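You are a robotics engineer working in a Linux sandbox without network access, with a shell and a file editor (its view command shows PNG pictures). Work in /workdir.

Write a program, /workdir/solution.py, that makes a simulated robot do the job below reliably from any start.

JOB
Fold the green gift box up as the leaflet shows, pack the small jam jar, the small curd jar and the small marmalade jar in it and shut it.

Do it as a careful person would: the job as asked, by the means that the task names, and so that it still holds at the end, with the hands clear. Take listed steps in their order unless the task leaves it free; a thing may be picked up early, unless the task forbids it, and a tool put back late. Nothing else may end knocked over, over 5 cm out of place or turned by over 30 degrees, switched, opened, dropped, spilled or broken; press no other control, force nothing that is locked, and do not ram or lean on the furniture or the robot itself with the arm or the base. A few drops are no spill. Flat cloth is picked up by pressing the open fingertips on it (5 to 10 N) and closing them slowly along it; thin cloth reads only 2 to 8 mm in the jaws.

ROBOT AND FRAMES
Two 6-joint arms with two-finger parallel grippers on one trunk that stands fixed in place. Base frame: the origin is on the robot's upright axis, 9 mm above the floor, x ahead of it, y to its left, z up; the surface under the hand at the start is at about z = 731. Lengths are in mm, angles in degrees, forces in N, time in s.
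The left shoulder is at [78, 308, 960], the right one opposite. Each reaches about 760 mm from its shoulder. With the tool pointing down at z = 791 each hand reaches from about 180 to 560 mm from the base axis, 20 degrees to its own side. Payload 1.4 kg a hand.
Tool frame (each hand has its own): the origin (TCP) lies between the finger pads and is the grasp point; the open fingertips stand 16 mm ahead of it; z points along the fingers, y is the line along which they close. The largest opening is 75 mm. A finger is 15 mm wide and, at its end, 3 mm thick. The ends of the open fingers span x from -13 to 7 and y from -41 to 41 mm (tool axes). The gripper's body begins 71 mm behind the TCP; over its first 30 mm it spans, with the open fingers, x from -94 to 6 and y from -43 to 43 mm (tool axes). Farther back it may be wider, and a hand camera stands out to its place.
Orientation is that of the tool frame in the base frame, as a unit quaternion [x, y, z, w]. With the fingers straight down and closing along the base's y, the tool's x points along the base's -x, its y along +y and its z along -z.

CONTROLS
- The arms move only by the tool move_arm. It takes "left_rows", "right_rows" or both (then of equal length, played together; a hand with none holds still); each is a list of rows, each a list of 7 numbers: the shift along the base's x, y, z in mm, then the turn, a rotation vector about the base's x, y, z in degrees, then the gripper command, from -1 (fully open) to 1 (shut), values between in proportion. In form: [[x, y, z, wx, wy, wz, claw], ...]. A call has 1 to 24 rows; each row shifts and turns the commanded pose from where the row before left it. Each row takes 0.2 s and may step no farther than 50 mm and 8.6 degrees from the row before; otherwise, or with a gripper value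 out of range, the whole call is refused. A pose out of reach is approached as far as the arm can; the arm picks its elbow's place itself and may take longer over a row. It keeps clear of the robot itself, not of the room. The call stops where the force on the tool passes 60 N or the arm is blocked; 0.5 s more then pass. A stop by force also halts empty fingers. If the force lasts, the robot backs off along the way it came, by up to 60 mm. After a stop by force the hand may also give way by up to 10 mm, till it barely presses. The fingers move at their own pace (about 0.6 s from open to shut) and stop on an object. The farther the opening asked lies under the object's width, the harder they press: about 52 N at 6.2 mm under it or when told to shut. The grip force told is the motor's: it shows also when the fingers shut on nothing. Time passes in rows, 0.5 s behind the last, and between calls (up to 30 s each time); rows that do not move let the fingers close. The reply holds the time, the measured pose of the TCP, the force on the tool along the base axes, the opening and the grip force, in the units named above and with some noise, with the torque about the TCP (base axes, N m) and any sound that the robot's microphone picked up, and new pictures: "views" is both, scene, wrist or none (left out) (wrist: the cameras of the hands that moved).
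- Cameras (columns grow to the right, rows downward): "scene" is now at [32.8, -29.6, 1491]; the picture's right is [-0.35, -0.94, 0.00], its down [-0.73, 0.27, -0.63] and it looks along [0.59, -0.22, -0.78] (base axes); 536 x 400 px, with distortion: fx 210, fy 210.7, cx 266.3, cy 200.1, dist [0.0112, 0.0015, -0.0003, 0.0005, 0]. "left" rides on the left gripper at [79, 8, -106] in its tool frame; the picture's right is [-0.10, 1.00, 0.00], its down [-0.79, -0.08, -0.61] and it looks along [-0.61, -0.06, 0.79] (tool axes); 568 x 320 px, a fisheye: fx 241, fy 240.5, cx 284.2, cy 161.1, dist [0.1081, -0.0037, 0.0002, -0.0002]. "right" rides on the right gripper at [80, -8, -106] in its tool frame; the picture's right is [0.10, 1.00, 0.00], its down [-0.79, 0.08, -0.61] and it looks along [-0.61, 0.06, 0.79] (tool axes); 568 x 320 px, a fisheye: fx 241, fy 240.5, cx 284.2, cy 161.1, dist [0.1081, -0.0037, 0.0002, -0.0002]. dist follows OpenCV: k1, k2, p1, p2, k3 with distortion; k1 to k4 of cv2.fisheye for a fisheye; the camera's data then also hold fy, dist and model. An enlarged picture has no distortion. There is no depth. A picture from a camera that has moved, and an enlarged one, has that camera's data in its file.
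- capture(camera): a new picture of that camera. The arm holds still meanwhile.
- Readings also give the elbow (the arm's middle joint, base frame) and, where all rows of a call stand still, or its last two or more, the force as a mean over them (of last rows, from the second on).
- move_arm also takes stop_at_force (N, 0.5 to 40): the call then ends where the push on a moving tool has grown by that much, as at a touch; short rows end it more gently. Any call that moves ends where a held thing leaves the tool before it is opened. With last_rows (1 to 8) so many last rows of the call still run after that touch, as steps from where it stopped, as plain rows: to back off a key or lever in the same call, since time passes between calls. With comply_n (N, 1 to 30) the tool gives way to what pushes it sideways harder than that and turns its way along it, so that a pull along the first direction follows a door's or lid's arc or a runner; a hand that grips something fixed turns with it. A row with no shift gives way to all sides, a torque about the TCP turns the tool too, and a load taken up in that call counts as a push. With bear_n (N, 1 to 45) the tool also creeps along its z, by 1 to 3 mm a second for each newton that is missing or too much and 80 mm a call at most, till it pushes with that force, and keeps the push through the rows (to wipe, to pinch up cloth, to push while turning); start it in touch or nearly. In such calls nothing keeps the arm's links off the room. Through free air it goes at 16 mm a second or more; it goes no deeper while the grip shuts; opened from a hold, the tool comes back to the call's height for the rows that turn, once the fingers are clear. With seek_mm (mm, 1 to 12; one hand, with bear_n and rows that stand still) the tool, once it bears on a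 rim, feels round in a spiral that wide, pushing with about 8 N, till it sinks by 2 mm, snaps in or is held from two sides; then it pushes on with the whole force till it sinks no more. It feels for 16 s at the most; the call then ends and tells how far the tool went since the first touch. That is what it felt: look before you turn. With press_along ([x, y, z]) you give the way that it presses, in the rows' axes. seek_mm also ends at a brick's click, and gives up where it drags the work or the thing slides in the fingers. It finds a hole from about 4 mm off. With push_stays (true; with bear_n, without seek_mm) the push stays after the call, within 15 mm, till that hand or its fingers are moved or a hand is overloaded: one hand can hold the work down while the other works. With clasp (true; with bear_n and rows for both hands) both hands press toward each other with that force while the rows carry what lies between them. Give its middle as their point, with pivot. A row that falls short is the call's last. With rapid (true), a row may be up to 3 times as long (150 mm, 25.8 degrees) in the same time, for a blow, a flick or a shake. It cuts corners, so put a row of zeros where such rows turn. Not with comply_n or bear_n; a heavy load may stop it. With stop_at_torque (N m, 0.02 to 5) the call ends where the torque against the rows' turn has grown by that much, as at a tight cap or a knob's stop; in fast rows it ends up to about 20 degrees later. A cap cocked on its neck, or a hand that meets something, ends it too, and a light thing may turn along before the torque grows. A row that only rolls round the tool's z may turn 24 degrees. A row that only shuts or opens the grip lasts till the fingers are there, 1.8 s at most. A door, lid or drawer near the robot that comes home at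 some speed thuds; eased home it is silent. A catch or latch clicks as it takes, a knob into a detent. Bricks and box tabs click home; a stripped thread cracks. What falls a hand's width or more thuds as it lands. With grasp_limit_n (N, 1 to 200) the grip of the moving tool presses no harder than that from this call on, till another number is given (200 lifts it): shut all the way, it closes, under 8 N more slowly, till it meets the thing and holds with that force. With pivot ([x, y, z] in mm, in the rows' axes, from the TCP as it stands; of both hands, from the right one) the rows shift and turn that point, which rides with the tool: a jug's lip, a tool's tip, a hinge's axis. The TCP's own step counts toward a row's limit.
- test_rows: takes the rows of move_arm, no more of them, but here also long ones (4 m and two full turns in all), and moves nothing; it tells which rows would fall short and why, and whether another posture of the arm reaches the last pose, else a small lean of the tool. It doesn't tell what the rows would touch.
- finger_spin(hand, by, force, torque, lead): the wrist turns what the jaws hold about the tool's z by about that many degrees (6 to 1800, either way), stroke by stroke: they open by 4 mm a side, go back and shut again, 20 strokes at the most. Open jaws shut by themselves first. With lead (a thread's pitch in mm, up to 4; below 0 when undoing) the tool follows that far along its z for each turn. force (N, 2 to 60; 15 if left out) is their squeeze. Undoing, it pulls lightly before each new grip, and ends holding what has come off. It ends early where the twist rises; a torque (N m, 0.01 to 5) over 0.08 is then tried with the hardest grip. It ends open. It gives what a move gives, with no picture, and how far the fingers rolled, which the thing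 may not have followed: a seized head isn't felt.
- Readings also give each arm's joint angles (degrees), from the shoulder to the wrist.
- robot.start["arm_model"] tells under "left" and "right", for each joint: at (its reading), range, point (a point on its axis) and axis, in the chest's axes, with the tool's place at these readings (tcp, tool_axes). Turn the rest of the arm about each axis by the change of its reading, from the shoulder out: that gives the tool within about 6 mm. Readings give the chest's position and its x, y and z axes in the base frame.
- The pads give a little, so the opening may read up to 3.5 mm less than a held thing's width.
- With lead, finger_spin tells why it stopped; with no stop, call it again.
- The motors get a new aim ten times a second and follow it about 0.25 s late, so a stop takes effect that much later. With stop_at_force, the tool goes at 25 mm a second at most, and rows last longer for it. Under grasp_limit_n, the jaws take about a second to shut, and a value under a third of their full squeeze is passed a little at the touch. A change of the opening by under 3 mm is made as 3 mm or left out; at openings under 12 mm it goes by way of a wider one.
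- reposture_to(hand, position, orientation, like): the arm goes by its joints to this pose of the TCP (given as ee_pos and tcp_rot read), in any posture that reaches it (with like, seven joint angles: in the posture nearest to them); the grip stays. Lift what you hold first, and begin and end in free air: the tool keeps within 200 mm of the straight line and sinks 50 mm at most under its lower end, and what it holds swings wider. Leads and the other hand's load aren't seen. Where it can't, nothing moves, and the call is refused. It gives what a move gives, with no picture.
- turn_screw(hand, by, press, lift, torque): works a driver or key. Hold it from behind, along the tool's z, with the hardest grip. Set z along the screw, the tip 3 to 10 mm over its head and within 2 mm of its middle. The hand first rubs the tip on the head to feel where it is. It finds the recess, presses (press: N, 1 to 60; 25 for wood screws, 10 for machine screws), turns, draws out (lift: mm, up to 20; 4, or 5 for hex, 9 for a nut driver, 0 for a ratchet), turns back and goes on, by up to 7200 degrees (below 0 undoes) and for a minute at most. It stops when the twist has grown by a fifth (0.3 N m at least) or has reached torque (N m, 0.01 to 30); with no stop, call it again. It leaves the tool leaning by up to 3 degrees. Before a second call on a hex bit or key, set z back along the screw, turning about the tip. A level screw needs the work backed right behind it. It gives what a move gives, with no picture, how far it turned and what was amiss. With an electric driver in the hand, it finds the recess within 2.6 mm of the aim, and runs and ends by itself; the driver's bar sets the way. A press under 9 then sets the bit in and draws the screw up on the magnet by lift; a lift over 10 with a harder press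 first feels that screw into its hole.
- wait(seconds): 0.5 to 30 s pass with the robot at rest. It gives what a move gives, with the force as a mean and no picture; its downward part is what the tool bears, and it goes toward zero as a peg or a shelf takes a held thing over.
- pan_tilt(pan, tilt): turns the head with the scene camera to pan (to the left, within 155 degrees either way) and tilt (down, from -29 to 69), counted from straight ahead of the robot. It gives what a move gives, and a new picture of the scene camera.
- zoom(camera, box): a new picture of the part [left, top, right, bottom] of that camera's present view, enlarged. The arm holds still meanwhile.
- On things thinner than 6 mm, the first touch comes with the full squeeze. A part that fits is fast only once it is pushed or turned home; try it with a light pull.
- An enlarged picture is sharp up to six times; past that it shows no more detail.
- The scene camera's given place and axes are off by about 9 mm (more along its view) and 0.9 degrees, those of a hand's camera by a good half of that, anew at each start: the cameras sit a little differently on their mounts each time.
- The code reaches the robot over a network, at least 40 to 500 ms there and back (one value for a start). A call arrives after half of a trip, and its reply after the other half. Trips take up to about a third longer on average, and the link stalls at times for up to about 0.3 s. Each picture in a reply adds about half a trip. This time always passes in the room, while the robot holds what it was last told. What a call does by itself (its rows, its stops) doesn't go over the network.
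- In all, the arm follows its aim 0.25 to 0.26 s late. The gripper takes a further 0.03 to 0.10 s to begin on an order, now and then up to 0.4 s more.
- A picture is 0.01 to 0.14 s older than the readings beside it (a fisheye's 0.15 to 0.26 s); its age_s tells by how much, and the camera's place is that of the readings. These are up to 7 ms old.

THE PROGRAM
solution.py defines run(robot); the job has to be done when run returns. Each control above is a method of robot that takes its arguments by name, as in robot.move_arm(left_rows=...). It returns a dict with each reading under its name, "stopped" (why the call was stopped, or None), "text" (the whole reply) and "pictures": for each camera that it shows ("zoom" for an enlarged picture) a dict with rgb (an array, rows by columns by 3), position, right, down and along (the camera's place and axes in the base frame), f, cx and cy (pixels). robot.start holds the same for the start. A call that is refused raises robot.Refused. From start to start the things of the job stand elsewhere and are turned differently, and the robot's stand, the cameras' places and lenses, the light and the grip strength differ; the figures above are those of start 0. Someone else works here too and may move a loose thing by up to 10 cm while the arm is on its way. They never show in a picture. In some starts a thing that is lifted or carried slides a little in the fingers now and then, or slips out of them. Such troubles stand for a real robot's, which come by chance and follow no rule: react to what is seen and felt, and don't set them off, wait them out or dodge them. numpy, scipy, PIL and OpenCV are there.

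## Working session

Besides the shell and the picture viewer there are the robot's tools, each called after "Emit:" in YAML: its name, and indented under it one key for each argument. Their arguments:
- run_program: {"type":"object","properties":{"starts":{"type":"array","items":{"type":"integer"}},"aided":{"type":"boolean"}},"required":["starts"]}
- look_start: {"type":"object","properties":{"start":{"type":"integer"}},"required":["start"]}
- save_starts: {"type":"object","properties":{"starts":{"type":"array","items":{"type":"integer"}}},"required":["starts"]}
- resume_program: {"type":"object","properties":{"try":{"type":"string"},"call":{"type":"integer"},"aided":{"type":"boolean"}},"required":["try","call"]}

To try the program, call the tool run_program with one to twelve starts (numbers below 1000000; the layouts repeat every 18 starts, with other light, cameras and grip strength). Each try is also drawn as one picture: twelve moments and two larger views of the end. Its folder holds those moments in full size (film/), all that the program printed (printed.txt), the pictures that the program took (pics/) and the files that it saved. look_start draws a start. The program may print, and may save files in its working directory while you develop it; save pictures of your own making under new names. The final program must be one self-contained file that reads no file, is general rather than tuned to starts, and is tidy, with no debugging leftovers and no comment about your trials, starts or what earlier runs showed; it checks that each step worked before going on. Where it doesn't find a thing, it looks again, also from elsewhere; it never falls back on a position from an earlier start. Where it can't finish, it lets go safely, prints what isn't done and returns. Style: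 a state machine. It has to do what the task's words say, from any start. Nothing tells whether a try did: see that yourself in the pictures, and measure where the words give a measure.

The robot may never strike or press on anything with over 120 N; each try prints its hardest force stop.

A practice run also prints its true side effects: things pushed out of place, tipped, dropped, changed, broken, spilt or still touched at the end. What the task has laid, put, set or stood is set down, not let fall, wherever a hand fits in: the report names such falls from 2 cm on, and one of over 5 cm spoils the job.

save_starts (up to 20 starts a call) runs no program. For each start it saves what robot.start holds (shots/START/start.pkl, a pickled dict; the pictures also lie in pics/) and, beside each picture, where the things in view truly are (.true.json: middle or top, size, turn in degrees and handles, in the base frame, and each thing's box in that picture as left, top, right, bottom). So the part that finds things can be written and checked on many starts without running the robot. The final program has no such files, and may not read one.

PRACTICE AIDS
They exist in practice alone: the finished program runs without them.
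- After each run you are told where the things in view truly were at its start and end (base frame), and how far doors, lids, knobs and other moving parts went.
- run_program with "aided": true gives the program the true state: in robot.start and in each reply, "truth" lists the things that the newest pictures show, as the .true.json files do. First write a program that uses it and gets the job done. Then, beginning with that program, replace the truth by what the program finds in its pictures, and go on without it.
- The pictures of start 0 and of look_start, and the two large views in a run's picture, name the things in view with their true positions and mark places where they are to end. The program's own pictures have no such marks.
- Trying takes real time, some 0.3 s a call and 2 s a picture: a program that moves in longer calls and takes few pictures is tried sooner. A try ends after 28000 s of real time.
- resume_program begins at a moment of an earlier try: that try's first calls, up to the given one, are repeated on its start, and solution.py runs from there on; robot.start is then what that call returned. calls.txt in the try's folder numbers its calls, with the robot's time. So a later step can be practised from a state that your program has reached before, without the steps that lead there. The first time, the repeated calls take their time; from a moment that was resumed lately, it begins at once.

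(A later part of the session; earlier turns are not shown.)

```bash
    rig.look(hand, "lid", "flap", doubt=6)
    require_fold(rig, "flap", 45, 100)


# ---------------------------------------------------------------- leaflet step 7: the lid

def lid_corner(hand, lid, lean, x, gap, span, closing=0.0, inward=0.0, rise=33):
    """One finger behind the lid, the other on the outside of its wing."""
    T, tip = lid_frames(lid)["lid"], vec(x, LID_Y + 66, -3 - gap)
    pose = T @ about(tip, lean * Y) @ pointing(tip + span / 2 * Z, vec(cos(rise), sin(rise), 0), Y)
    return sided(hand, Goal(pose, span, closing * (T[:3, 2] - Z) - inward * X))


def astride_flap(lid, flap, reach, closing=0.0, folding=0.0, span=None):
    """One finger on the lid, the other on the flap or, with a span, level in front of it."""
    frames = lid_frames(lid, flap=flap)
    rear = carry(frames["lid"], (40, LID_Y + 60, -2))
    fore = rear - span * vec(0, cos(6), sin(6)) if span else carry(frames["flap"], (40, FLAP_Y + reach, -1))
    across = unit(fore - rear)
    wrist = vec(0.45, 0, 1) - across * across[2]
    return Goal(pointing((rear + fore) / 2, wrist, X), float(np.linalg.norm(fore - rear)),
                closing * frames["lid"][:3, 2] + folding * frames["flap"][:3, 2])


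def enter_wings(rig):
    """Both hands fold the wings in and lower the lid till they are inside the box."""
    rig.travel({hand: beside(hand) for hand in HANDS})
    rig.move({hand: [Goal(up(lid_corner(hand, rig.folds["lid"], -2, 165, 8, 48).pose, 15), 46)] for hand in HANDS})
    for hand in HANDS:
        rig.look(hand, "lid", f"{hand} wing", doubt=4)
    lid = rig.folds["lid"]
    steps = ((lid, 0, 125, 12, 46), (lid, 5, 68, 7, 46, 0, 2), (max(lid, 20), 10, 66, 0, 42, 1.2, 2),
             (42, 18, 62, 0, 40, 1.7, 1.5), (55, 35, 60, 0, 50, 1.7, 0, 32), (70, 50, 58, 0, 62, 1.2, 0, 25))
    rig.move({hand: [lid_corner(hand, *step) for step in steps] for hand in HANDS}, speed=80, rest=1)
    rig.folds.update({f"{hand} wing": 88 for hand in HANDS}, lid=60)
    rig.expect_box(8, 2, rig.box @ frame(-8 * Y))
    for hand in HANDS:
        rig.look(hand, "lid", doubt=6)
    require_fold(rig, "lid", 42, 80)


def leave_lid(rig, hand):
    pose = rig.pose(hand)
    rig.go(hand, up(pose, 10), shifted(pose, 80 if hand == "right" else -80, 15, 45), beside(hand))
    rig.expect_box(4, 2)
    rig.look(hand, "lid", "flap")


def shut_lid(job):
    """The lid would spring open again, so the hands take turns at holding it till the flap is tucked in."""
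    rig, hand, other = job.rig, "right", "left"
    enter_wings(rig)
    leave_lid(rig, hand)
    above = astride_flap(rig.folds["lid"], rig.folds["flap"], 30)
    rig.go(hand, above._replace(pose=backed(above.pose, 45)))
    rig.look(hand, "lid", "flap", doubt=3)
    rig.go(hand, astride_flap(rig.folds["lid"], rig.folds["flap"], 30), astride_flap(54, 78, 32, 2, 1), speed=80)
    rig.folds.update(lid=52, flap=76)
    leave_lid(rig, other)
    press(rig, other, sided(other, hand_pose((90, -10, 66), 70, (20, -8))), 16)
    for step in ((50, 100, 36, 2, 3), (50, 124, 38, 3, 5), (64, 118, 38, 4, 5), (76, 100, 0, 4, 0, 55),
                 (90, 90, 0, 4, 0, 55), (91, 90, 0, 14, 0, 55)):
        rig.go(hand, astride_flap(*step), speed=60, rest=2)
    rig.go(hand, Goal(rig.pose(hand), 65))
    for side in (hand, other):
        lift_off(rig, side, 80)
    rig.move({side: [beside(side)] for side in HANDS})
    rig.folds.update(lid=90, flap=90)
    for side in HANDS:
        rig.look(side, "lid", otherwise=[{"lid": lid, "flap": 70} for lid in (30, 55)])
    require_fold(rig, "lid", 82, 100)
E
cat > src/k_main.py <<'E'


# ---------------------------------------------------------------- the state machine

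def survey(job):
    """Finds the blank and the table, and chooses where to fold."""
    rig = job.rig
    pan = (0, 25, -25)[job.failures[State.SURVEY] % 3]
    rig.overview = rig.picture("scene", "pan_tilt", pan=pan, tilt=58)
    rig.expect_box(0, 0, frame(450 * X))
    find_box_again(rig)
    for hand in HANDS:
        rig.look(hand)
    picture = rig.picture("scene")
    job.table = Table(picture, rig.head_camera(picture), rig.box)
    job.plan = make_plan(job.table, rig.box)


def step_back(job):
    find_box_again(job.rig, "lid")
    require_fold(job.rig, "lid", 80, 100)


class State(Enum):
    SURVEY = "find the blank"
    CLEAR = "stand the jars aside"
    PLACE = "slide the blank within reach"
    FRONT_EDGE = "lift the front wall's edge"
    FLAP_EDGE = "lift the flap's edge"
    FRONT = "raise the front wall"
    BACK = "raise the back wall"
    TURN = "turn the box to the front"
    EARS = "fold the ears in"
    LEFT_SIDE = "roll the left side wall in"
    RIGHT_SIDE = "roll the right side wall in"
    PACK = "pack the jars"
    WINGS = "fold the lid's wings"
    FLAP = "fold the tuck flap"
    LID = "shut the lid"
    CHECK = "see that the lid stays shut"


ORDER = list(State)
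ACTIONS = dict(zip(ORDER, (survey, clear_jars, place_blank, lift_front_edge, lift_flap_edge, raise_front, raise_back,
                           turn_box, fold_ears, fold_left_side, fold_right_side, pack_jars, fold_wings, fold_flap,
                           shut_lid, step_back)))
TRIES = 4


class Job:
    """Runs the states in their order. A state that fails lets go, finds the box again and starts over."""

    def __init__(self, rig):
        self.rig = rig
        self.table = self.plan = None
        self.filled = []
        self.failures = Counter()

    def release(self):
        """Takes the load off both hands, opens them and draws them clear."""
        rig = self.rig
        for hand in HANDS:
            pose, opening = rig.pose(hand), min(FULL_OPENING, rig.width(hand) + 14)
            for goal in (pose, Goal(pose, opening), backed(pose, 50), up(backed(pose, 50), 70)):
                with contextlib.suppress(Trouble):
                    rig.go(hand, goal, speed=100, grasp_limit_n=200)

    def step(self, state):
        """Does the state's work and returns the next state, or None at the end."""
        try:
            if self.failures[state] and state is not State.SURVEY:
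                find_box_again(self.rig)
            ACTIONS[state](self)
        except Trouble as trouble:
            print(f"Trying to {state.value}: {trouble}.")
            self.failures[state] += 1
            self.release()
            if self.failures[state] < TRIES:
                return state
            print("Not done:", "; ".join(left.value for left in ORDER[ORDER.index(state):]))
            return None
        return None if state is ORDER[-1] else ORDER[ORDER.index(state) + 1]


def run(robot):
    job, state = Job(Rig(robot)), State.SURVEY
    while state:
        state = job.step(state)
E
sed -i 's/^import itertools/import contextlib\nimport itertools/' src/a_geom.py
cat > dev/h.py <<'E'


import pickle, copy, os, sys, builtins, traceback, time
np.set_printoptions(precision=1,suppress=True,linewidth=200)
LOG=open('log.txt','w')
def log(*a): builtins.print(*a,file=LOG,flush=True)
def print(*a): log('!!',*a);builtins.print(*a)
def tname(n): return n.replace('green gift box','').strip().replace('wall top','top').replace(' wall','').replace('lid wing','wing').replace('tuck ','')
SHORT=lambda n:''.join(w[0] for w in n.split()) if ' ' in n else n
class Dev(Rig):
    def __init__(s,robot):
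        s.n=0;s.T={};s.fresh={};Rig.__init__(s,robot);s.take(robot.start)
    def take(s,r):
        if r.get('truth'): s.fresh={tname(t['name']):t for t in r['truth']};s.T.update(s.fresh)
    def call(s,control,**a):
        s.n+=1;r=Rig.call(s,control,**a);s.take(r)
        odd=[l for l in r['text'].split('\n') if not l.startswith(('time_s','left_','right_','chest','head','left joints','right joints')) and control=='move_arm' and 'so far' not in l]
        odd+=[l for l in r['text'].split('\n') if any(w in l for w in ('click','sound','heard','thud')) and l not in odd]
        if odd or r.get('stopped'): log('  !',s.n,' | '.join(odd)[:160] or r.get('stopped'))
        return r
    def force(s,h):
        q=joints_for(h,s.reading(h));return np.linalg.lstsq(tip_levers(h,q)[0]@s.box[:3,:3]/STIFFNESS[:,None],joints_for(h,s.aim[h])-q,rcond=None)[0]
    def who(s):
        f=sys._getframe(2)
        while f.f_code.co_name in('go','move','travel','settle'): f=f.f_back
        return f.f_code.co_name
    def move(s,paths,**a):
        try: Rig.move(s,paths,**a)
        finally: log(f'   {s.n} m {s.who()}',*[f"{h[0].upper()}{s.pose(h)[:3,3].round().astype(int)} lag{s.lag(h).round().astype(int)} F{s.force(h).round().astype(int)} w{s.width(h):.1f}" for h in paths if s.goal[h]])
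    def state(s):
        b=s.T.get('')
        return '' if not b else f"box {b['centre'][0]:.0f} {b['centre'][1]:.0f} {b['yaw']:.0f}"+(f" t{b['tilt']} " if b.get('tilt') else ' ')+' '.join(f"{SHORT(k)}={t['now']:.0f}" for k,t in s.fresh.items() if abs(t.get('now',0))>1.5)
    def look(s,camera,*free,**a):
        k=len(LOOKS);who=s.who()
        try: f=Rig.look(s,camera,*free,**a)
        except Trouble: log(f'  {s.n} LOST {who} #{k}',[L['out'][2:4] for L in LOOKS[k:]],s.state());raise
        b=s.T.get('');e=f"err{s.box[:2,3]-b['centre'][:2]} {wrap(heading(s.box)-b['yaw']):.1f}" if b else f'{s.box[:2,3].round()} {heading(s.box):.0f}'
        log(f'  {s.n} look {who} {camera[0]} #{k} {f.fitting}/{f.sought} {e}',*[f"{SHORT(k)}={s.folds[k]:.0f}"+(f"/{s.fresh[k]['now']:.0f}" if k in s.fresh else '') for k in s.folds if k in free or k in s.fresh and abs(s.fresh[k].get('now',0)-s.folds[k])>7])
        return f
LOOKS=[];_fit_box=fit_box
def fit_box(picture,camera,folds,free,prior):
    out=_fit_box(picture,camera,folds,free,prior)
    if not hasattr(picture,'small'): picture.small={**picture.__dict__,'rgb':np.clip(picture.rgb,0,255).astype(np.uint8)}
    LOOKS.append(dict(pic=picture.small,camera=camera,folds=dict(folds),free=list(free),prior=prior,out=tuple(out)));return out
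def pack(job):
    d={k:v for k,v in job.rig.__dict__.items() if k not in('robot','reply')}
    d['estimate']=dict(d['estimate'].__dict__);d['overview']={**d['overview'].__dict__,'rgb':None};d['goal']={h:g and tuple(g) for h,g in d['goal'].items()}
    return copy.deepcopy((d,job.table and job.table.__dict__,job.plan and tuple(job.plan),job.filled))
def obj(C,d): o=C.__new__(C);o.__dict__.update(d);return o
def unpack(robot,S):
    d,t,p,f=S;r=obj(Dev,d);r.estimate=obj(Estimate,d['estimate']);r.overview=obj(Picture,d['overview']);r.goal={h:g and Goal(*g) for h,g in d['goal'].items()}
    r.robot=robot;r.reply=robot.start;job=Job(r);job.table=obj(Table,t);job.plan=Plan(*p);job.filled=f;return job
def develop(robot,resume=None,until=None,most=99):
    if resume:
        name,S=pickle.load(open(f'/workdir/runs/{resume[0]}/states.pkl','rb'))[resume[1]];job,state=unpack(robot,S),State[name]
    else: job,state=Job(Dev(robot)),State.SURVEY
    states={};r=job.rig;t0=time.process_time();job.states=states
    try:
        while state and sum(job.failures.values())<most:
            states[r.n]=state.name,pack(job);log('STATE',r.n,state.name,r.state(),*[f"{k[6:9]}{[round(x) for x in t['centre']]}{t['tilt'] or ''}" for k,t in r.T.items() if 'jar' in k and state.name in('CLEAR','PLACE','PACK','WINGS')])
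            if state.name=='CLEAR': log('  plan',job.plan.hand,*[f'{p[:2,3]} {heading(p):.0f}' for p in job.plan[1:]],'table',round(np.linalg.norm(job.table.frame[:3,3])),round(heading(job.table.frame)),np.round(job.table.ends),np.round(job.table.leaflet or 0))
            if state.name==until: break
            state=job.step(state)
    except Exception: print(traceback.format_exc()[-600:])
    finally:
        pickle.dump(states,open('states.pkl','wb'));pickle.dump(LOOKS,open('looks.pkl','wb'));log('END',r.n,state,r.state(),f'cpu {time.process_time()-t0:.0f}')
    return job
E
cat > dev/mk.sh <<'E'
#!/bin/bash
# mk.sh "args of develop"  |  mk.sh final
cd /workdir
if [ "$1" = final ]; then cat src/[a-k]_*.py > solution.py; else cat src/[a-k]_*.py dev/h.py $2 > solution.py; echo "def run(robot): develop(robot,$1)" >> solution.py; [ -n "$3" ] && cat $3 >> solution.py; fi; python3 -m py_compile solution.py
E
sed -i 's/\[a-e\]_/[a-k]_/' dev/off.py; dev/mk.sh "until='FRONT',most=3"; python3 --version; wc -l solution.py
```

```text
Python 3.13.15
2004 solution.py
```

```bash
cd /workdir && wc -l src/*.py dev/*.py && cat dev/mk.sh && cat src/a_geom.py src/b_cam.py
```

```text
   190 src/a_geom.py
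   101 src/b_cam.py
   132 src/c_arm.py
   146 src/d_see.py
   176 src/d_table.py
   273 src/e_rig.py
    92 src/f_hands.py
   133 src/g_plan.py
   331 src/h_walls.py
   142 src/i_jars.py
   132 src/j_lid.py
    88 src/k_main.py
    55 dev/base.py
    20 dev/cal1.py
    22 dev/cal2.py
    77 dev/chk.py
    91 dev/d_see_old.py
    73 dev/dry.py
    20 dev/e1.py
    17 dev/e10.py
    20 dev/e11.py
    13 dev/e12.py
    10 dev/e13.py
    14 dev/e14.py
    11 dev/e15.py
    22 dev/e16.py
    24 dev/e17.py
    34 dev/e18.py
     5 dev/e19.py
    20 dev/e2.py
    20 dev/e20.py
     5 dev/e21.py
     5 dev/e22.py
    20 dev/e23.py
     7 dev/e24.py
    14 dev/e25.py
    17 dev/e26.py
     3 dev/e27.py
    11 dev/e28.py
     8 dev/e29.py
    28 dev/e3.py
     3 dev/e30.py
    19 dev/e31.py
    15 dev/e32.py
    19 dev/e33.py
     3 dev/e34.py
     7 dev/e35.py
     5 dev/e36.py
     3 dev/e37.py
     3 dev/e38.py
     6 dev/e39.py
    20 dev/e4.py
    10 dev/e40.py
     7 dev/e41.py
     7 dev/e42.py
     9 dev/e43.py
     4 dev/e44.py
     3 dev/e45.py
     3 dev/e46.py
     3 dev/e47.py
     3 dev/e48.py
     2 dev/e49.py
    19 dev/e5.py
    10 dev/e50.py
    11 dev/e51.py
    12 dev/e52.py
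     9 dev/e53.py
     3 dev/e54.py
    11 dev/e55.py
     4 dev/e56.py
     3 dev/e57.py
    12 dev/e6.py
    21 dev/e7.py
    18 dev/e8.py
    14 dev/e9.py
    17 dev/fing.py
    56 dev/fing2.py
    21 dev/geo0.py
    25 dev/gr.py
    67 dev/h.py
    12 dev/kid.py
     4 dev/ll.py
    17 dev/lv.py
    15 dev/montage.py
    10 dev/off.py
   284 dev/ops.py
   103 dev/ops_old.py
    15 dev/ortho.py
    25 dev/outl.py
    23 dev/probe_an.py
    14 dev/probe_an2.py
    19 dev/probe_an3.py
    12 dev/pv.py
    22 dev/sag.py
    21 dev/sag2.py
    48 dev/sil.py
    25 dev/t_find.py
    20 dev/top.py
    20 dev/top2.py
    13 dev/top3.py
  3831 total
#!/bin/bash
# mk.sh "args of develop"  |  mk.sh final
cd /workdir
if [ "$1" = final ]; then cat src/[a-k]_*.py > solution.py; else cat src/[a-k]_*.py dev/h.py $2 > solution.py; echo "def run(robot): develop(robot,$1)" >> solution.py; [ -n "$3" ] && cat $3 >> solution.py; fi; python3 -m py_compile solution.py
import contextlib
import itertools
import math
from collections import Counter
from enum import Enum
from typing import NamedTuple

import cv2
import numpy as np
from scipy.spatial.transform import Rotation

X, Y, Z = np.eye(3)
HANDS = ("left", "right")
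OTHER = {"left": "right", "right": "left"}


class Trouble(Exception):
    """A step didn't go as planned."""


class Slipped(Trouble):
    """What the fingers held has left them."""


def require(condition, complaint):
    if not condition:
        raise Trouble(complaint)


# ---------------------------------------------------------------- frames

def vec(*values):
    return np.array(values, float)


def unit(v):
    return np.asarray(v, float) / np.linalg.norm(v)


def sin(deg):
    return math.sin(math.radians(deg))


def cos(deg):
    return math.cos(math.radians(deg))


def wrap(deg):
    return (deg + 180.0) % 360.0 - 180.0


def turn(rotation_vector):
    """Rotation matrix of a rotation vector in degrees."""
    return cv2.Rodrigues(np.radians(np.asarray(rotation_vector, float)))[0]


def turn_of(matrix):
    """Rotation vector, in degrees, of a rotation matrix."""
    return np.degrees(Rotation.from_matrix(matrix).as_rotvec())


def frame(place=(0, 0, 0), axes=None):
    T = np.eye(4)
    T[:3, 3] = place
    if axes is not None:
        T[:3, :3] = axes
    return T


def about(point, rotation_vector):
    """The motion that turns space about an axis through the point."""
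    R = turn(rotation_vector)
    return frame(point - R @ point, R)


def inverse(T):
    return frame(-T[:3, :3].T @ T[:3, 3], T[:3, :3].T)


def carry(T, points):
    return np.asarray(points, float) @ T[:3, :3].T + T[:3, 3]


def heading(T):
    return math.degrees(math.atan2(T[1, 0], T[0, 0]))


def shifted(pose, *shift):
    return frame(shift) @ pose


def up(pose, height):
    return shifted(pose, 0, 0, height)


def backed(pose, distance):
    """The pose drawn back along its own z."""
    return pose @ frame(-distance * Z)


def nudged(pose, change):
    """The pose shifted by change[:3] and turned about its own origin by change[3:]."""
    return frame(pose[:3, 3] + change[:3], turn(change[3:6]) @ pose[:3, :3])


def difference(pose, other):
    """The change that nudges other to pose."""
    return np.r_[pose[:3, 3] - other[:3, 3], turn_of(pose[:3, :3] @ other[:3, :3].T)]


def between(a, b, share):
    return nudged(a, share * difference(b, a))


# ---------------------------------------------------------------- the box
# Box frame: origin on the table under the middle of the bottom, x along the
# front wall to its right end, y toward the lid, z up. Outlines are those of
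# the flat blank.

BOARD = 3.0
HALF_X, HALF_Y, WALL = 93.3, 51.5, 63.0
EAR_X, TOP_X, INNER_X, END_X = 90.1, 156.3, 163.1, 224.5
LID_Y, FLAP_Y, END_Y, WING_X = 114.4, 214.3, 270.3, 82.0


def both_halves(half):
    return half + [(-x, y) for x, y in reversed(half)]


def blank_panels():
    """name: (parent, point on the hinge, hinge axis, outline)

    The front wall and the bottom both turn about their common crease, which stays on the table.
    """
    ear = [(EAR_X, 55), (133.5, 55), (137.3, 59), (137.3, 96), (112.7, 110.3), (EAR_X, 111.8)]
    wing = [(WING_X, 117.5), (91, 118.5), (102.3, 123), (109, 127.5), (119, 137), (127.6, 147),
            (136, 159), (136, 187.6), (WING_X, 206.6)]
    inner = [(INNER_X, 48), (END_X, 45.2), (END_X, -45.2), (INNER_X, -48)]
    panels = {
        "bottom": ("table", (0, -HALF_Y), X, both_halves([(HALF_X, -HALF_Y), (HALF_X, HALF_Y)])),
        "front": ("table", (0, -HALF_Y), -X, both_halves(
            [(4.2, -104), (9.4, -108.3), (11.3, -LID_Y), (90.3, -LID_Y), (90.3, -HALF_Y)])),
        "back": ("bottom", (0, HALF_Y), X, both_halves([(90.3, HALF_Y), (90.3, LID_Y)])),
        "lid": ("back", (0, LID_Y), X, both_halves([(82.5, LID_Y), (82.5, FLAP_Y)])),
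        "flap": ("lid", (0, FLAP_Y), X, both_halves(
            [(77.2, FLAP_Y), (77.2, 249), (75.6, 257), (70.7, 264), (64, 268.5), (55, END_Y)])),
    }
    for side, s in (("left", -1), ("right", 1)):
        def add(name, parent, hinge, outline):
            panels[f"{side} {name}"] = (parent, (s * hinge, 0), -s * Y,
                                        [(s * x, y) for x, y in outline])
        add("front ear", "front", EAR_X, [(x, -y) for x, y in ear])
        add("back ear", "back", EAR_X, ear)
        add("wing", "lid", WING_X, wing)
        add("outer", "bottom", HALF_X, [(HALF_X, 52.2), (TOP_X, 52.2), (TOP_X, -52.2), (HALF_X, -52.2)])
        add("top", f"{side} outer", TOP_X, [(TOP_X, 48.2), (INNER_X, 48), (INNER_X, -48), (TOP_X, -48.2)])
        add("inner", f"{side} top", INNER_X, inner)
    return panels


PANELS = blank_panels()


def panel_frames(folds):
    """For each panel, the motion from the flat blank to its folded place."""
    frames = {}
    for name, (parent, point, axis, _) in PANELS.items():
        fold = about(vec(*point, BOARD / 2), axis * folds.get(name, 0.0))
        frames[name] = fold if parent == "table" else frames[parent] @ fold
    return frames


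def along_outline(corners, spacing):
    """Points along a closed outline, and the outline's direction at each."""
    corners = np.asarray(corners, float)
    points, directions = [], []
    for a, b in zip(corners, np.roll(corners, -1, 0)):
        count = max(1, round(np.linalg.norm(b - a) / spacing))
        points += [a + (b - a) * (i + 0.5) / count for i in range(count)]
        directions += [unit(b - a)] * count
    return np.array(points), np.array(directions)


def at_height(points, z):
    return np.column_stack([points, np.full(len(points), z)])


def box_outlines(folds):
    """The corners of each panel in the box frame."""
    return [carry(T, at_height(PANELS[name][3], BOARD / 2)) for name, T in panel_frames(folds).items()]


# ---------------------------------------------------------------- pictures

class Picture:
    """A picture with its lens; pose is the camera's frame as the robot reads it.

    gains take out the camera's colour cast, card is the greenness of the box.
    """

    def __init__(self, data, gains=1.0, card=0.12):
        self.card = card
        self.rgb = (np.asarray(data["rgb"]) * gains).astype(np.float32)
        self.height, self.width = self.rgb.shape[:2]
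        axes = np.column_stack([data["right"], data["down"], data["along"]])
        self.pose = frame(data["position"], Rotation.from_matrix(axes).as_matrix())
        self.focal = vec(data["f"], data.get("fy", data["f"]))
        self.centre = vec(data["cx"], data["cy"])
        self.model = data.get("model")
        self.dist = np.asarray(data.get("dist", np.zeros(5)), float)

    def project(self, points):
        """Pixels of points given in the camera's frame."""
        x, y, z = np.asarray(points, float).T
        k = self.dist
        if self.model == "fisheye":
            radius = np.hypot(x, y) + 1e-9
            angle = np.minimum(np.arctan2(radius, z), 1.75)
            a2 = angle * angle
            scale = angle * (1 + a2 * (k[0] + a2 * (k[1] + a2 * (k[2] + a2 * k[3])))) / radius
            x, y = x * scale, y * scale
        else:
            z = np.maximum(z, 1.0)
            x, y = np.clip(x / z, -4, 4), np.clip(y / z, -4, 4)
            r2 = x * x + y * y
            scale = 1 + r2 * (k[0] + r2 * (k[1] + r2 * k[4]))
            x, y = (x * scale + 2 * k[2] * x * y + k[3] * (r2 + 2 * x * x),
                    y * scale + 2 * k[3] * x * y + k[2] * (r2 + 2 * y * y))
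        return np.stack([x, y], -1) * self.focal + self.centre

    def rays(self, pixels):
        """Unit directions, in the camera's frame, of the pixels."""
        pixels = np.asarray(pixels, float).reshape(-1, 1, 2)
        K = np.array([[self.focal[0], 0, self.centre[0]], [0, self.focal[1], self.centre[1]], [0, 0, 1]])
        undo = cv2.fisheye.undistortPoints if self.model == "fisheye" else cv2.undistortPoints
        rays = at_height(undo(pixels, K, self.dist)[:, 0], 1.0)
        return rays / np.linalg.norm(rays, axis=1, keepdims=True)

    def holds(self, pixels, margin):
        inside = np.all((pixels > margin) & (pixels < vec(self.width, self.height) - 1 - margin), -1)
        if self.model == "fisheye":
            inside &= np.linalg.norm((pixels - self.centre) / self.focal, axis=-1) < 1.2
        return inside

    def colours(self, pixels):
        return sample(self.rgb, pixels)

    def is_card(self, rgb):
        return greenness(rgb) > 0.6 * self.card


def sample(image, pixels):
    """Values of the image at an array of pixels whose last axis is (column, row)."""
    pixels = np.asarray(pixels, np.float32)
    if pixels.ndim == 2:
        return sample(image, pixels[:, None])[:, 0]
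    return cv2.remap(image, pixels[..., 0], pixels[..., 1], cv2.INTER_LINEAR, borderMode=cv2.BORDER_REPLICATE)


def greenness(rgb):
    """Well above 0 on the card, about 0 on anything grey."""
    r, g, b = np.moveaxis(rgb, -1, 0)
    return (g - 0.75 * r - 0.25 * b) / (g + r + 20.0)


def steepest_rise(profiles, offsets, allowed=True):
    """Where each row of profiles rises most, to a fraction of a step, and by how much."""
    rise = np.zeros_like(profiles)
    rise[:, 2:-2] = profiles[:, 4:] + profiles[:, 3:-1] - profiles[:, 1:-3] - profiles[:, :-4]
    best = np.clip(np.argmax(rise * allowed, 1), 1, len(offsets) - 2)
    rows = np.arange(len(profiles))
    before, peak, after = rise[rows, best - 1], rise[rows, best], rise[rows, best + 1]
    shift = np.clip(0.5 * (after - before) / np.maximum(2 * peak - before - after, 1e-6), -1, 1)
    strength = (rise * allowed)[rows, best]
    return offsets[best] + shift * (offsets[1] - offsets[0]), strength


def solve(residuals, values, spread, tolerance, rounds=3):
    """Robust least squares; spread is how far each value is expected to lie from zero."""
    values = np.array(values, float)
    for _ in range(rounds):
        error = residuals(values)
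        jacobian = np.column_stack([(residuals(values + 1e-2 * step) - error) / 1e-2
                                    for step in np.eye(len(values))])
        change = np.zeros(len(values))
        for _ in range(4):
            weight = 1 / (1 + ((error + jacobian @ change) / tolerance) ** 2) / tolerance ** 2
            information = jacobian.T @ (jacobian * weight[:, None]) + np.diag(1 / spread ** 2)
            change = -np.linalg.solve(information, jacobian.T @ (weight * error) + values / spread ** 2)
        values += change
    return values, np.linalg.inv(information)
```

```bash
cd /workdir && cat src/c_arm.py src/e_rig.py
```

```text
# ---------------------------------------------------------------- arms
# A hand's pose is the frame of its fingertips: the tool's axes, with the
# origin midway between the ends of the fingers.

TIP = frame((0.5, 0, 15.5))
FULL_OPENING = 75.0
HAND_CORNERS = [(x, side * y, z) for side in (-1, 1) for x, y, z in (
    (0, 41, 0), (-94, 44, -84), (0, 60, -70), (-138, 28, -130), (-138, 28, -205), (106, 23, -113))]
SHOULDER = {"left": vec(60, 300, 960), "right": vec(60, -300, 960)}
SHOULDER_OUT, UPPER_ARM, FOREARM, FOREARM_BEND, WRIST_LINK = 20.0, 264.0, 252.2, 13.76, 74.0
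WRIST_TO_TIP = vec(44.0, 0, 166.0) + TIP[:3, 3]
LOWEST = vec(-140, -88, 2, -88, -88, -118)
HIGHEST = vec(140, 118, 175, 88, 88, 118)
STIFFNESS = np.radians(vec(80, 80, 80, 10, 10, 10))  # N m for each degree that a joint gives
FRICTION = vec(0.15, 0.33, 0.3, 0.25, 0.25, 0.2)  # degrees that a joint trails its aim


def joints_for(hand, pose):
    """Swing, shoulder, elbow, pitch, yaw and roll for a pose; None if it is too far."""
    axes = pose[:3, :3]
    wrist = pose[:3, 3] - axes @ WRIST_TO_TIP - SHOULDER[hand]
    swing = math.degrees(math.atan2(wrist[1], wrist[0]))
    back = turn(-swing * Z)
    wrist, axes = back @ wrist, back @ axes
    pitch = math.degrees(math.atan2(axes[0, 2], axes[2, 2])) % 360
    yaw = math.degrees(math.asin(np.clip(-axes[1, 2], -1, 1)))
    rest = (turn(pitch * Y) @ turn(yaw * X)).T @ axes
    roll = math.degrees(math.atan2(rest[1, 0], rest[0, 0]))
    out, up = wrist[0] - SHOULDER_OUT - WRIST_LINK * sin(pitch), wrist[2] - WRIST_LINK * cos(pitch)
    straight = (out * out + up * up - UPPER_ARM ** 2 - FOREARM ** 2) / (2 * UPPER_ARM * FOREARM)
    if abs(straight) >= 1:
        return None
    bend = math.degrees(math.acos(straight))
    shoulder = math.degrees(math.atan2(out, up)
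                            - math.atan2(FOREARM * sin(bend), UPPER_ARM + FOREARM * cos(bend)))
    elbow = bend + FOREARM_BEND
    return vec(swing, shoulder, elbow, pitch - shoulder - elbow, yaw, roll)


def link_frames(hand, q):
    """Frames at the six joints and, last, at the fingertips."""
    steps = ((SHOULDER[hand], Z), (SHOULDER_OUT * X, Y), (UPPER_ARM * Z, Y),
             (FOREARM * vec(-sin(FOREARM_BEND), 0, cos(FOREARM_BEND)), Y),
             (WRIST_LINK * Z, X), (0 * Z, Z))
    frames = [np.eye(4)]
    for (shift, axis), angle in zip(steps, q):
        frames.append(frames[-1] @ frame(shift, turn(axis * angle)))
    return frames[1:] + [frames[-1] @ frame(WRIST_TO_TIP)]


def tip_levers(hand, q):
    """Torque on each joint for each N, and for each N m, at the fingertips (base axes)."""
    *links, tip = link_frames(hand, q)
    axes = np.array([link[:3, axis] for link, axis in zip(links, (2, 1, 1, 1, 0, 2))])
    return np.array([np.cross(axes, [tip[:3, 3] - link[:3, 3] for link in links]) / 1000, axes])


def joint_margin(hand, pose):
    """Degrees between the pose and the nearest end of a joint."""
    q = joints_for(hand, pose)
    if q is None:
        return -90.0
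    return float(min((q - LOWEST).min(), (HIGHEST - q).min(), q[2] - FOREARM_BEND - 20))


def hand_pose(tip, toe, lean=(0, 0)):
    """Fingers down at tip, their slanted edge toward the heading toe (degrees).

    lean: degrees by which the wrist is then tipped toward x and toward y.
    """
    upright = turn(toe * Z) @ np.diag([-1.0, 1.0, -1.0])
    return frame(tip, turn((-lean[1], lean[0], 0)) @ upright)


def pointing(tip, wrist, camera):
    """Fingers at tip, with the wrist and the camera lying in the given directions from them."""
    z = -unit(wrist)
    x = unit(camera - z * (camera @ z))
    return frame(tip, np.column_stack([x, np.cross(z, x), z]))


def trunk_gap(pose):
    """About how far a hand is from the robot's trunk."""
    x, _, z = carry(pose, (-20, 0, -103))
    height = (z - 850) / 100
    return x - 247 + 36.5 * height + 13 * max(height, -1.4) ** 2


def finger_edges(opening):
    """Points on the fingers' outline as the hand's camera sees it, and the directions there."""
    corners = np.array([(6.3, 21, -59.5), (6.3, 7.4, -27.1), (6.3, 2.7, -0.3), (6.3, 0, -0.3),
                        (-6.2, 0, -0.3), (-34.3, 1.35, -31.5)]) + (0, opening / 2 + 0.5, 0)
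    spans = ((8, 0.03, 0.9), (8, 0.1, 0.92), (2, 0.4, 0.6), (3, 0.3, 0.8), (10, 0.1, 1.0))
    points, directions = [], []
    for side in (-1, 1):
        ends = corners * (1, side, 1)
        for a, b, (count, first, last) in zip(ends, ends[1:], spans):
            points += [a + (b - a) * t for t in np.linspace(first, last, count)]
            directions += [side * unit(b - a)] * count
    return np.array(points), np.array(directions)


def image_normals(picture, points, directions):
    pixels = picture.project(points)
    along = picture.project(points + 0.3 * directions) - pixels
    along /= np.linalg.norm(along, axis=1, keepdims=True) + 1e-9
    return pixels, np.column_stack([-along[:, 1], along[:, 0]])


def calibrate_mount(picture, nominal, opening):
    """Where the camera truly sits on the hand, from the open fingers in its picture.

    Returns that frame and the share of the fingers' outline that fits it.
    """
    points, directions = finger_edges(opening)
    change = np.zeros(6)
    for reach in (20, 14, 9, 5, 3):
        view = inverse(nudged(nominal, change))
        pixels, normals = image_normals(picture, carry(view, points), directions @ view[:3, :3].T)
        offsets = np.arange(-reach, reach + 0.1, 0.5)
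        light = picture.colours(pixels[:, None] + offsets[:, None] * normals[:, None]).max(-1)
        found, strength = steepest_rise(light, offsets, np.roll(light, 4, 1) < 95)
        seen = pixels + found[:, None] * normals

        def residuals(c):
            now = picture.project(carry(inverse(nudged(nominal, c)), points))
            return ((now - seen) * normals).sum(1)[strength > 25]

        change, _ = solve(residuals, change, vec(4, 4, 4, 0.3, 0.3, 0.3), reach / 6)
    return nudged(nominal, change), np.sum(abs(residuals(change)) < 0.6) / len(points)


# ---------------------------------------------------------------- where things truly are

class Estimate:
    """Kalman filter over the box's place, each arm's errors and the head camera's error."""

    BOX = slice(0, 4)  # x, y, table height, heading
    PART = {"left": slice(4, 22), "right": slice(22, 40), "scene": slice(40, 46)}
    # joint offsets, sag of three joints, fingertip shift, shoulder shift, shoulder turn
    ARM_SPREAD = [1, 1, 1, 3, 3, 3] + [0.7] * 3 + [1.2] * 3 + [7] * 3 + [0.6] * 3
    SLACK = vec(0.8, 0.8, 0.5, 0.15, 0.15, 0.15)  # the part of a camera's error that isn't modelled

    def __init__(self):
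        self.values = np.r_[0, 0, TABLE_GUESS, np.zeros(43)]
        self.covariance = np.diag(vec(0, 0, 12, 0, *self.ARM_SPREAD * 2, 6, 6, 8, 0.6, 0.6, 0.6) ** 2)

    def box(self, values=None):
        x, y, z, angle = (self.values if values is None else values)[self.BOX]
        return frame((x, y, z), turn(angle * Z))

    def box_may_have_moved(self, shift, angle):
        self.covariance[self.BOX, self.BOX] += np.diag(vec(shift, shift, 0, angle) ** 2)

    def true_pose(self, part, read, values=None):
        """The true pose of a hand, or of the head camera, that is read as given."""
        e = (self.values if values is None else values)[self.PART[part]]
        if part == "scene":
            return nudged(read, e)
        q = joints_for(part, read)
        if q is None:
            return read
        links = link_frames(part, q)
        hand = (links[5][:3, 3] + links[6][:3, 3]) / 2
        across = links[0][:3, 0]
        levers = [(hand - links[joint][:3, 3]) @ across / 400 for joint in (1, 2, 3)]
        q = q + e[:6] + vec(0, *(e[6:9] * levers), 0, 0)
        return frame(e[12:15]) @ about(SHOULDER[part], e[15:18]) @ link_frames(part, q)[-1] @ frame(e[9:12])

    def reading_for(self, hand, pose):
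        """The reading at which the hand truly has the pose."""
        read = pose
        for _ in range(3):
            read = nudged(read, difference(pose, self.true_pose(hand, read)))
        return read

    def updated(self, view_of, fit):
        """The estimate after a picture, that picture's camera in the box frame, and its fit.

        view_of(values) gives that camera, fit(camera, its covariance) fits it to the picture.
        """
        camera = view_of(self.values)
        jacobian = np.column_stack([difference(view_of(self.values + 0.01 * step), camera) / 0.01
                                    for step in np.eye(len(self.values))])
        prior = jacobian @ self.covariance @ jacobian.T + np.diag(self.SLACK ** 2)
        found = fit(camera, prior)
        gain = self.covariance @ jacobian.T @ np.linalg.inv(prior)
        covariance = self.covariance - gain @ (prior - found.covariance[:6, :6]) @ gain.T
        after = Estimate()
        after.values, after.covariance = self.values + gain @ found.change[:6], (covariance + covariance.T) / 2
        return after, nudged(camera, found.change), found


# ---------------------------------------------------------------- the robot

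class Goal(NamedTuple):
    """A pose of the fingertips in the box frame, an opening, and what to exert there (N, N m)."""
    pose: np.ndarray
    opening: float = None
    push: np.ndarray = np.zeros(3)
    twist: np.ndarray = np.zeros(3)


def as_goal(goal):
    return goal if isinstance(goal, Goal) else Goal(goal)


class Rig:
    """The robot, moved and watched in the frame of the box."""

    def __init__(self, robot):
        self.robot = robot
        self.reply = robot.start
        self.estimate = Estimate()
        self.folds = dict.fromkeys(PANELS, 0.0)
        self.clicks = 0
        self.aim = {hand: self.reading(hand) for hand in HANDS}
        self.opening = {hand: self.width(hand) for hand in HANDS}
        self.goal = dict.fromkeys(HANDS)
        self.wanted = {hand: joints_for(hand, self.aim[hand]) for hand in HANDS}
        self.lead = {hand: np.zeros(6) for hand in HANDS}
        self.trim = {hand: np.zeros(6) for hand in HANDS}
        pictures = robot.start["pictures"]
        self.gains = {camera: white_balance(Picture(data)) for camera, data in pictures.items()}
        pictures = {camera: Picture(data, self.gains[camera]) for camera, data in pictures.items()}
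        self.card = card_greenness(pictures.values())
        self.overview = pictures["scene"]
        self.nominal_mount = {hand: inverse(self.reading(hand)) @ pictures[hand].pose for hand in HANDS}
        self.mount = {hand: calibrate_mount(pictures[hand], self.nominal_mount[hand], self.width(hand))[0]
                      for hand in HANDS}

    def call(self, control, **arguments):
        try:
            reply = getattr(self.robot, control)(**arguments)
        except self.robot.Refused as refusal:
            raise Trouble(f"{control} was refused: {refusal}") from refusal
        if "left_ee_pos" in reply:
            self.reply = reply
        self.clicks += "click" in reply["text"]
        return reply

    # -- what the arms feel

    def reading(self, hand):
        axes = Rotation.from_quat(self.reply[f"{hand}_tcp_rot"]).as_matrix()
        return frame(self.reply[f"{hand}_ee_pos"], axes) @ TIP

    def width(self, hand):
        return self.reply[f"{hand}_grip_width"]

    @property
    def box(self):
        return self.estimate.box()

    def pose(self, hand):
        """The hand's true pose in the box frame."""
        return inverse(self.box) @ nudged(self.estimate.true_pose(hand, self.reading(hand)), self.trim[hand])

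    def lag(self, hand):
        """From the fingertips to their goal."""
        return self.goal[hand].pose[:3, 3] - self.pose(hand)[:3, 3]

    # -- moving

    def joints(self, hand, pose):
        """The joint readings at which the hand truly has the pose."""
        q = joints_for(hand, self.estimate.reading_for(hand, nudged(self.box @ pose, -self.trim[hand])))
        if q is None or np.any(q < LOWEST) or np.any(q > HIGHEST):
            raise Trouble(f"the {hand} hand can't reach its place")
        return q

    def aim_for(self, hand, goal):
        """What to command so that the soft joints, led by their friction, meet the goal."""
        q = self.joints(hand, goal.pose)
        step, self.wanted[hand] = q - self.wanted[hand], q
        self.lead[hand] += np.minimum(abs(step), 1) * (np.sign(step) * FRICTION - self.lead[hand])
        levers, axes = tip_levers(hand, q) @ self.box[:3, :3]
        return link_frames(hand, q + self.lead[hand] + (levers @ goal.push + axes @ goal.twist) / STIFFNESS)[-1]

    def move(self, paths, speed=150.0, rest=0, **options):
        """Moves hands together, each through its list of goals or poses; with None it waits a turn.

        rest is a number of still rows at the end; options go to move_arm.
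        """
        tracks = {hand: [(self.aim[hand], self.opening[hand])] for hand in paths}
        for goals in itertools.zip_longest(*paths.values()):
            legs, count = {}, 1
            for hand, goal in zip(paths, goals):
                aim, opening = before = tracks[hand][-1]
                if goal is not None:
                    goal = self.goal[hand] = as_goal(goal)
                    aim, opening = self.aim_for(hand, goal), opening if goal.opening is None else goal.opening
                legs[hand] = (*before, aim, opening)
                change = difference(aim, before[0])
                count = max(count, math.ceil(np.linalg.norm(change[:3]) / (0.2 * speed)),
                            math.ceil(np.linalg.norm(change[3:]) / min(7.0, speed / 10)))
            for hand, (a, was, b, now) in legs.items():
                tracks[hand] += [(between(a, b, t), was + (now - was) * t) for t in np.arange(1, count + 1) / count]
        steps = list(zip(*[track[1:] + track[-1:] * rest for track in tracks.values()]))
        for first in range(0, len(steps), 24):
            rows = {f"{hand}_rows": [] for hand in paths}
            for step in steps[first:first + 24]:
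                for hand, (aim, opening) in zip(paths, step):
                    change = difference(aim @ inverse(TIP), self.aim[hand] @ inverse(TIP))
                    claw = np.clip(1 - 2 * opening / FULL_OPENING, -1, 1)
                    rows[f"{hand}_rows"].append(np.round([*change, claw], 4).tolist())
                    self.aim[hand], self.opening[hand] = aim, opening
            reply = self.call("move_arm", **rows, **options)
            if reply["stopped"] or "out of reach" in reply["text"]:
                self.aim.update({hand: self.reading(hand) for hand in paths})
                reason = reply["stopped"] or "out of reach"
                raise (Slipped if "left the tool" in reason else Trouble)(f"a move was stopped: {reason}")

    def go(self, hand, *goals, **options):
        self.move({hand: goals}, **options)

    def travel(self, goals, **options):
        """Takes hands through free air to their goals, turning each joint evenly and without sinking."""
        paths = {}
        for hand, goal in goals.items():
            ends = self.box @ self.pose(hand), self.box @ as_goal(goal).pose
            first, last = (joints_for(hand, end) for end in ends)
            if first is None or last is None:
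                raise Trouble(f"the {hand} hand can't reach its place")
            lowest = min(end[2, 3] for end in ends)
            poses = [link_frames(hand, q)[-1] for q in np.linspace(first, last, 5)[1:-1]]
            paths[hand] = [Goal(inverse(self.box) @ up(pose, max(0, lowest - pose[2, 3]))) for pose in poses] + [goal]
        self.move(paths, speed=200, **options)

    def settle(self, *hands, tolerance=1.2):
        """Brings hands that are in free air closer to their goals."""
        for _ in range(4):
            off = [hand for hand in hands if np.linalg.norm(self.lag(hand)) > tolerance]
            if not off:
                return
            for hand in off:
                self.wanted[hand] = self.joints(hand, self.goal[hand].pose)
                self.lead[hand] += np.clip(self.wanted[hand] - joints_for(hand, self.reading(hand)), -1.5, 1.5)
            self.move({hand: [self.goal[hand]] for hand in off})

    # -- looking

    def picture(self, camera, control="capture", **arguments):
        if control != "pan_tilt":
            arguments["camera"] = camera
        pictures = self.call(control, **arguments)["pictures"]
        return Picture(pictures["zoom" if control == "zoom" else camera], self.gains[camera], self.card)

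    def close_up(self, points):
        """The head camera's enlarged picture of points in the base frame."""
        whole = self.overview
        pixels = whole.project(carry(inverse(self.head_camera(whole)), points))
        corners = np.clip([pixels.min(0) - 8, pixels.max(0) + 8], 0, (whole.width, whole.height))
        return self.picture("scene", "zoom", box=corners.astype(int).ravel().tolist())

    def head_camera(self, picture):
        return self.estimate.true_pose("scene", picture.pose)

    def hand_camera(self, hand):
        return self.box @ self.pose(hand) @ self.mount[hand]

    def expect_box(self, shift, angle, place=None):
        """The box now stands at place, or where it stood, give or take shift and angle."""
        if place is not None:
            self.estimate.values[[0, 1, 3]] = *place[:2, 3], heading(place)
        self.estimate.box_may_have_moved(shift, angle)

    def look(self, camera, *free, doubt=5.0, otherwise=()):
        """Looks at the box and corrects its place, the camera's pose and the free folds.

        otherwise lists other folds that the box may have instead of the believed ones.
        """
        if camera == "scene":
            picture = self.close_up(carry(self.box, np.concatenate(box_outlines(self.folds))))
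            read, mount = picture.pose, np.eye(4)
        else:
            picture = self.picture(camera)
            read, mount = picture.pose @ inverse(self.nominal_mount[camera]), self.mount[camera]
        doubts = {name: 2.0 for name, angle in self.folds.items() if angle} | dict.fromkeys(free, doubt)

        def view_of(values):
            return inverse(self.estimate.box(values)) @ self.estimate.true_pose(camera, read, values) @ mount

        def trial(folds):
            def fit(pose, prior):
                whole = np.diag(np.r_[np.zeros(6), list(doubts.values())] ** 2)
                whole[:6, :6] = prior
                return fit_box(picture, pose, folds, list(doubts), whole)
            return (*self.estimate.updated(view_of, fit), folds)

        trials = [trial(self.folds | other) for other in ({}, *otherwise)]
        if max(found.share for _, _, found, _ in trials) < 0.7:
            self.expect_box(10, 5)
            trials.append(trial(dict(self.folds)))
        estimate, pose, found, folds = max(trials, key=lambda result: result[2].share)
        if found.share < 0.5:
            raise Trouble("the box doesn't look as it should")
        self.estimate, self.folds = estimate, folds
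        for name, change in zip(doubts, found.change[6:]):
            self.folds[name] += change
        if camera in HANDS:
            self.trim[camera] = difference(self.box @ pose @ inverse(mount), estimate.true_pose(camera, read))
        return found
```

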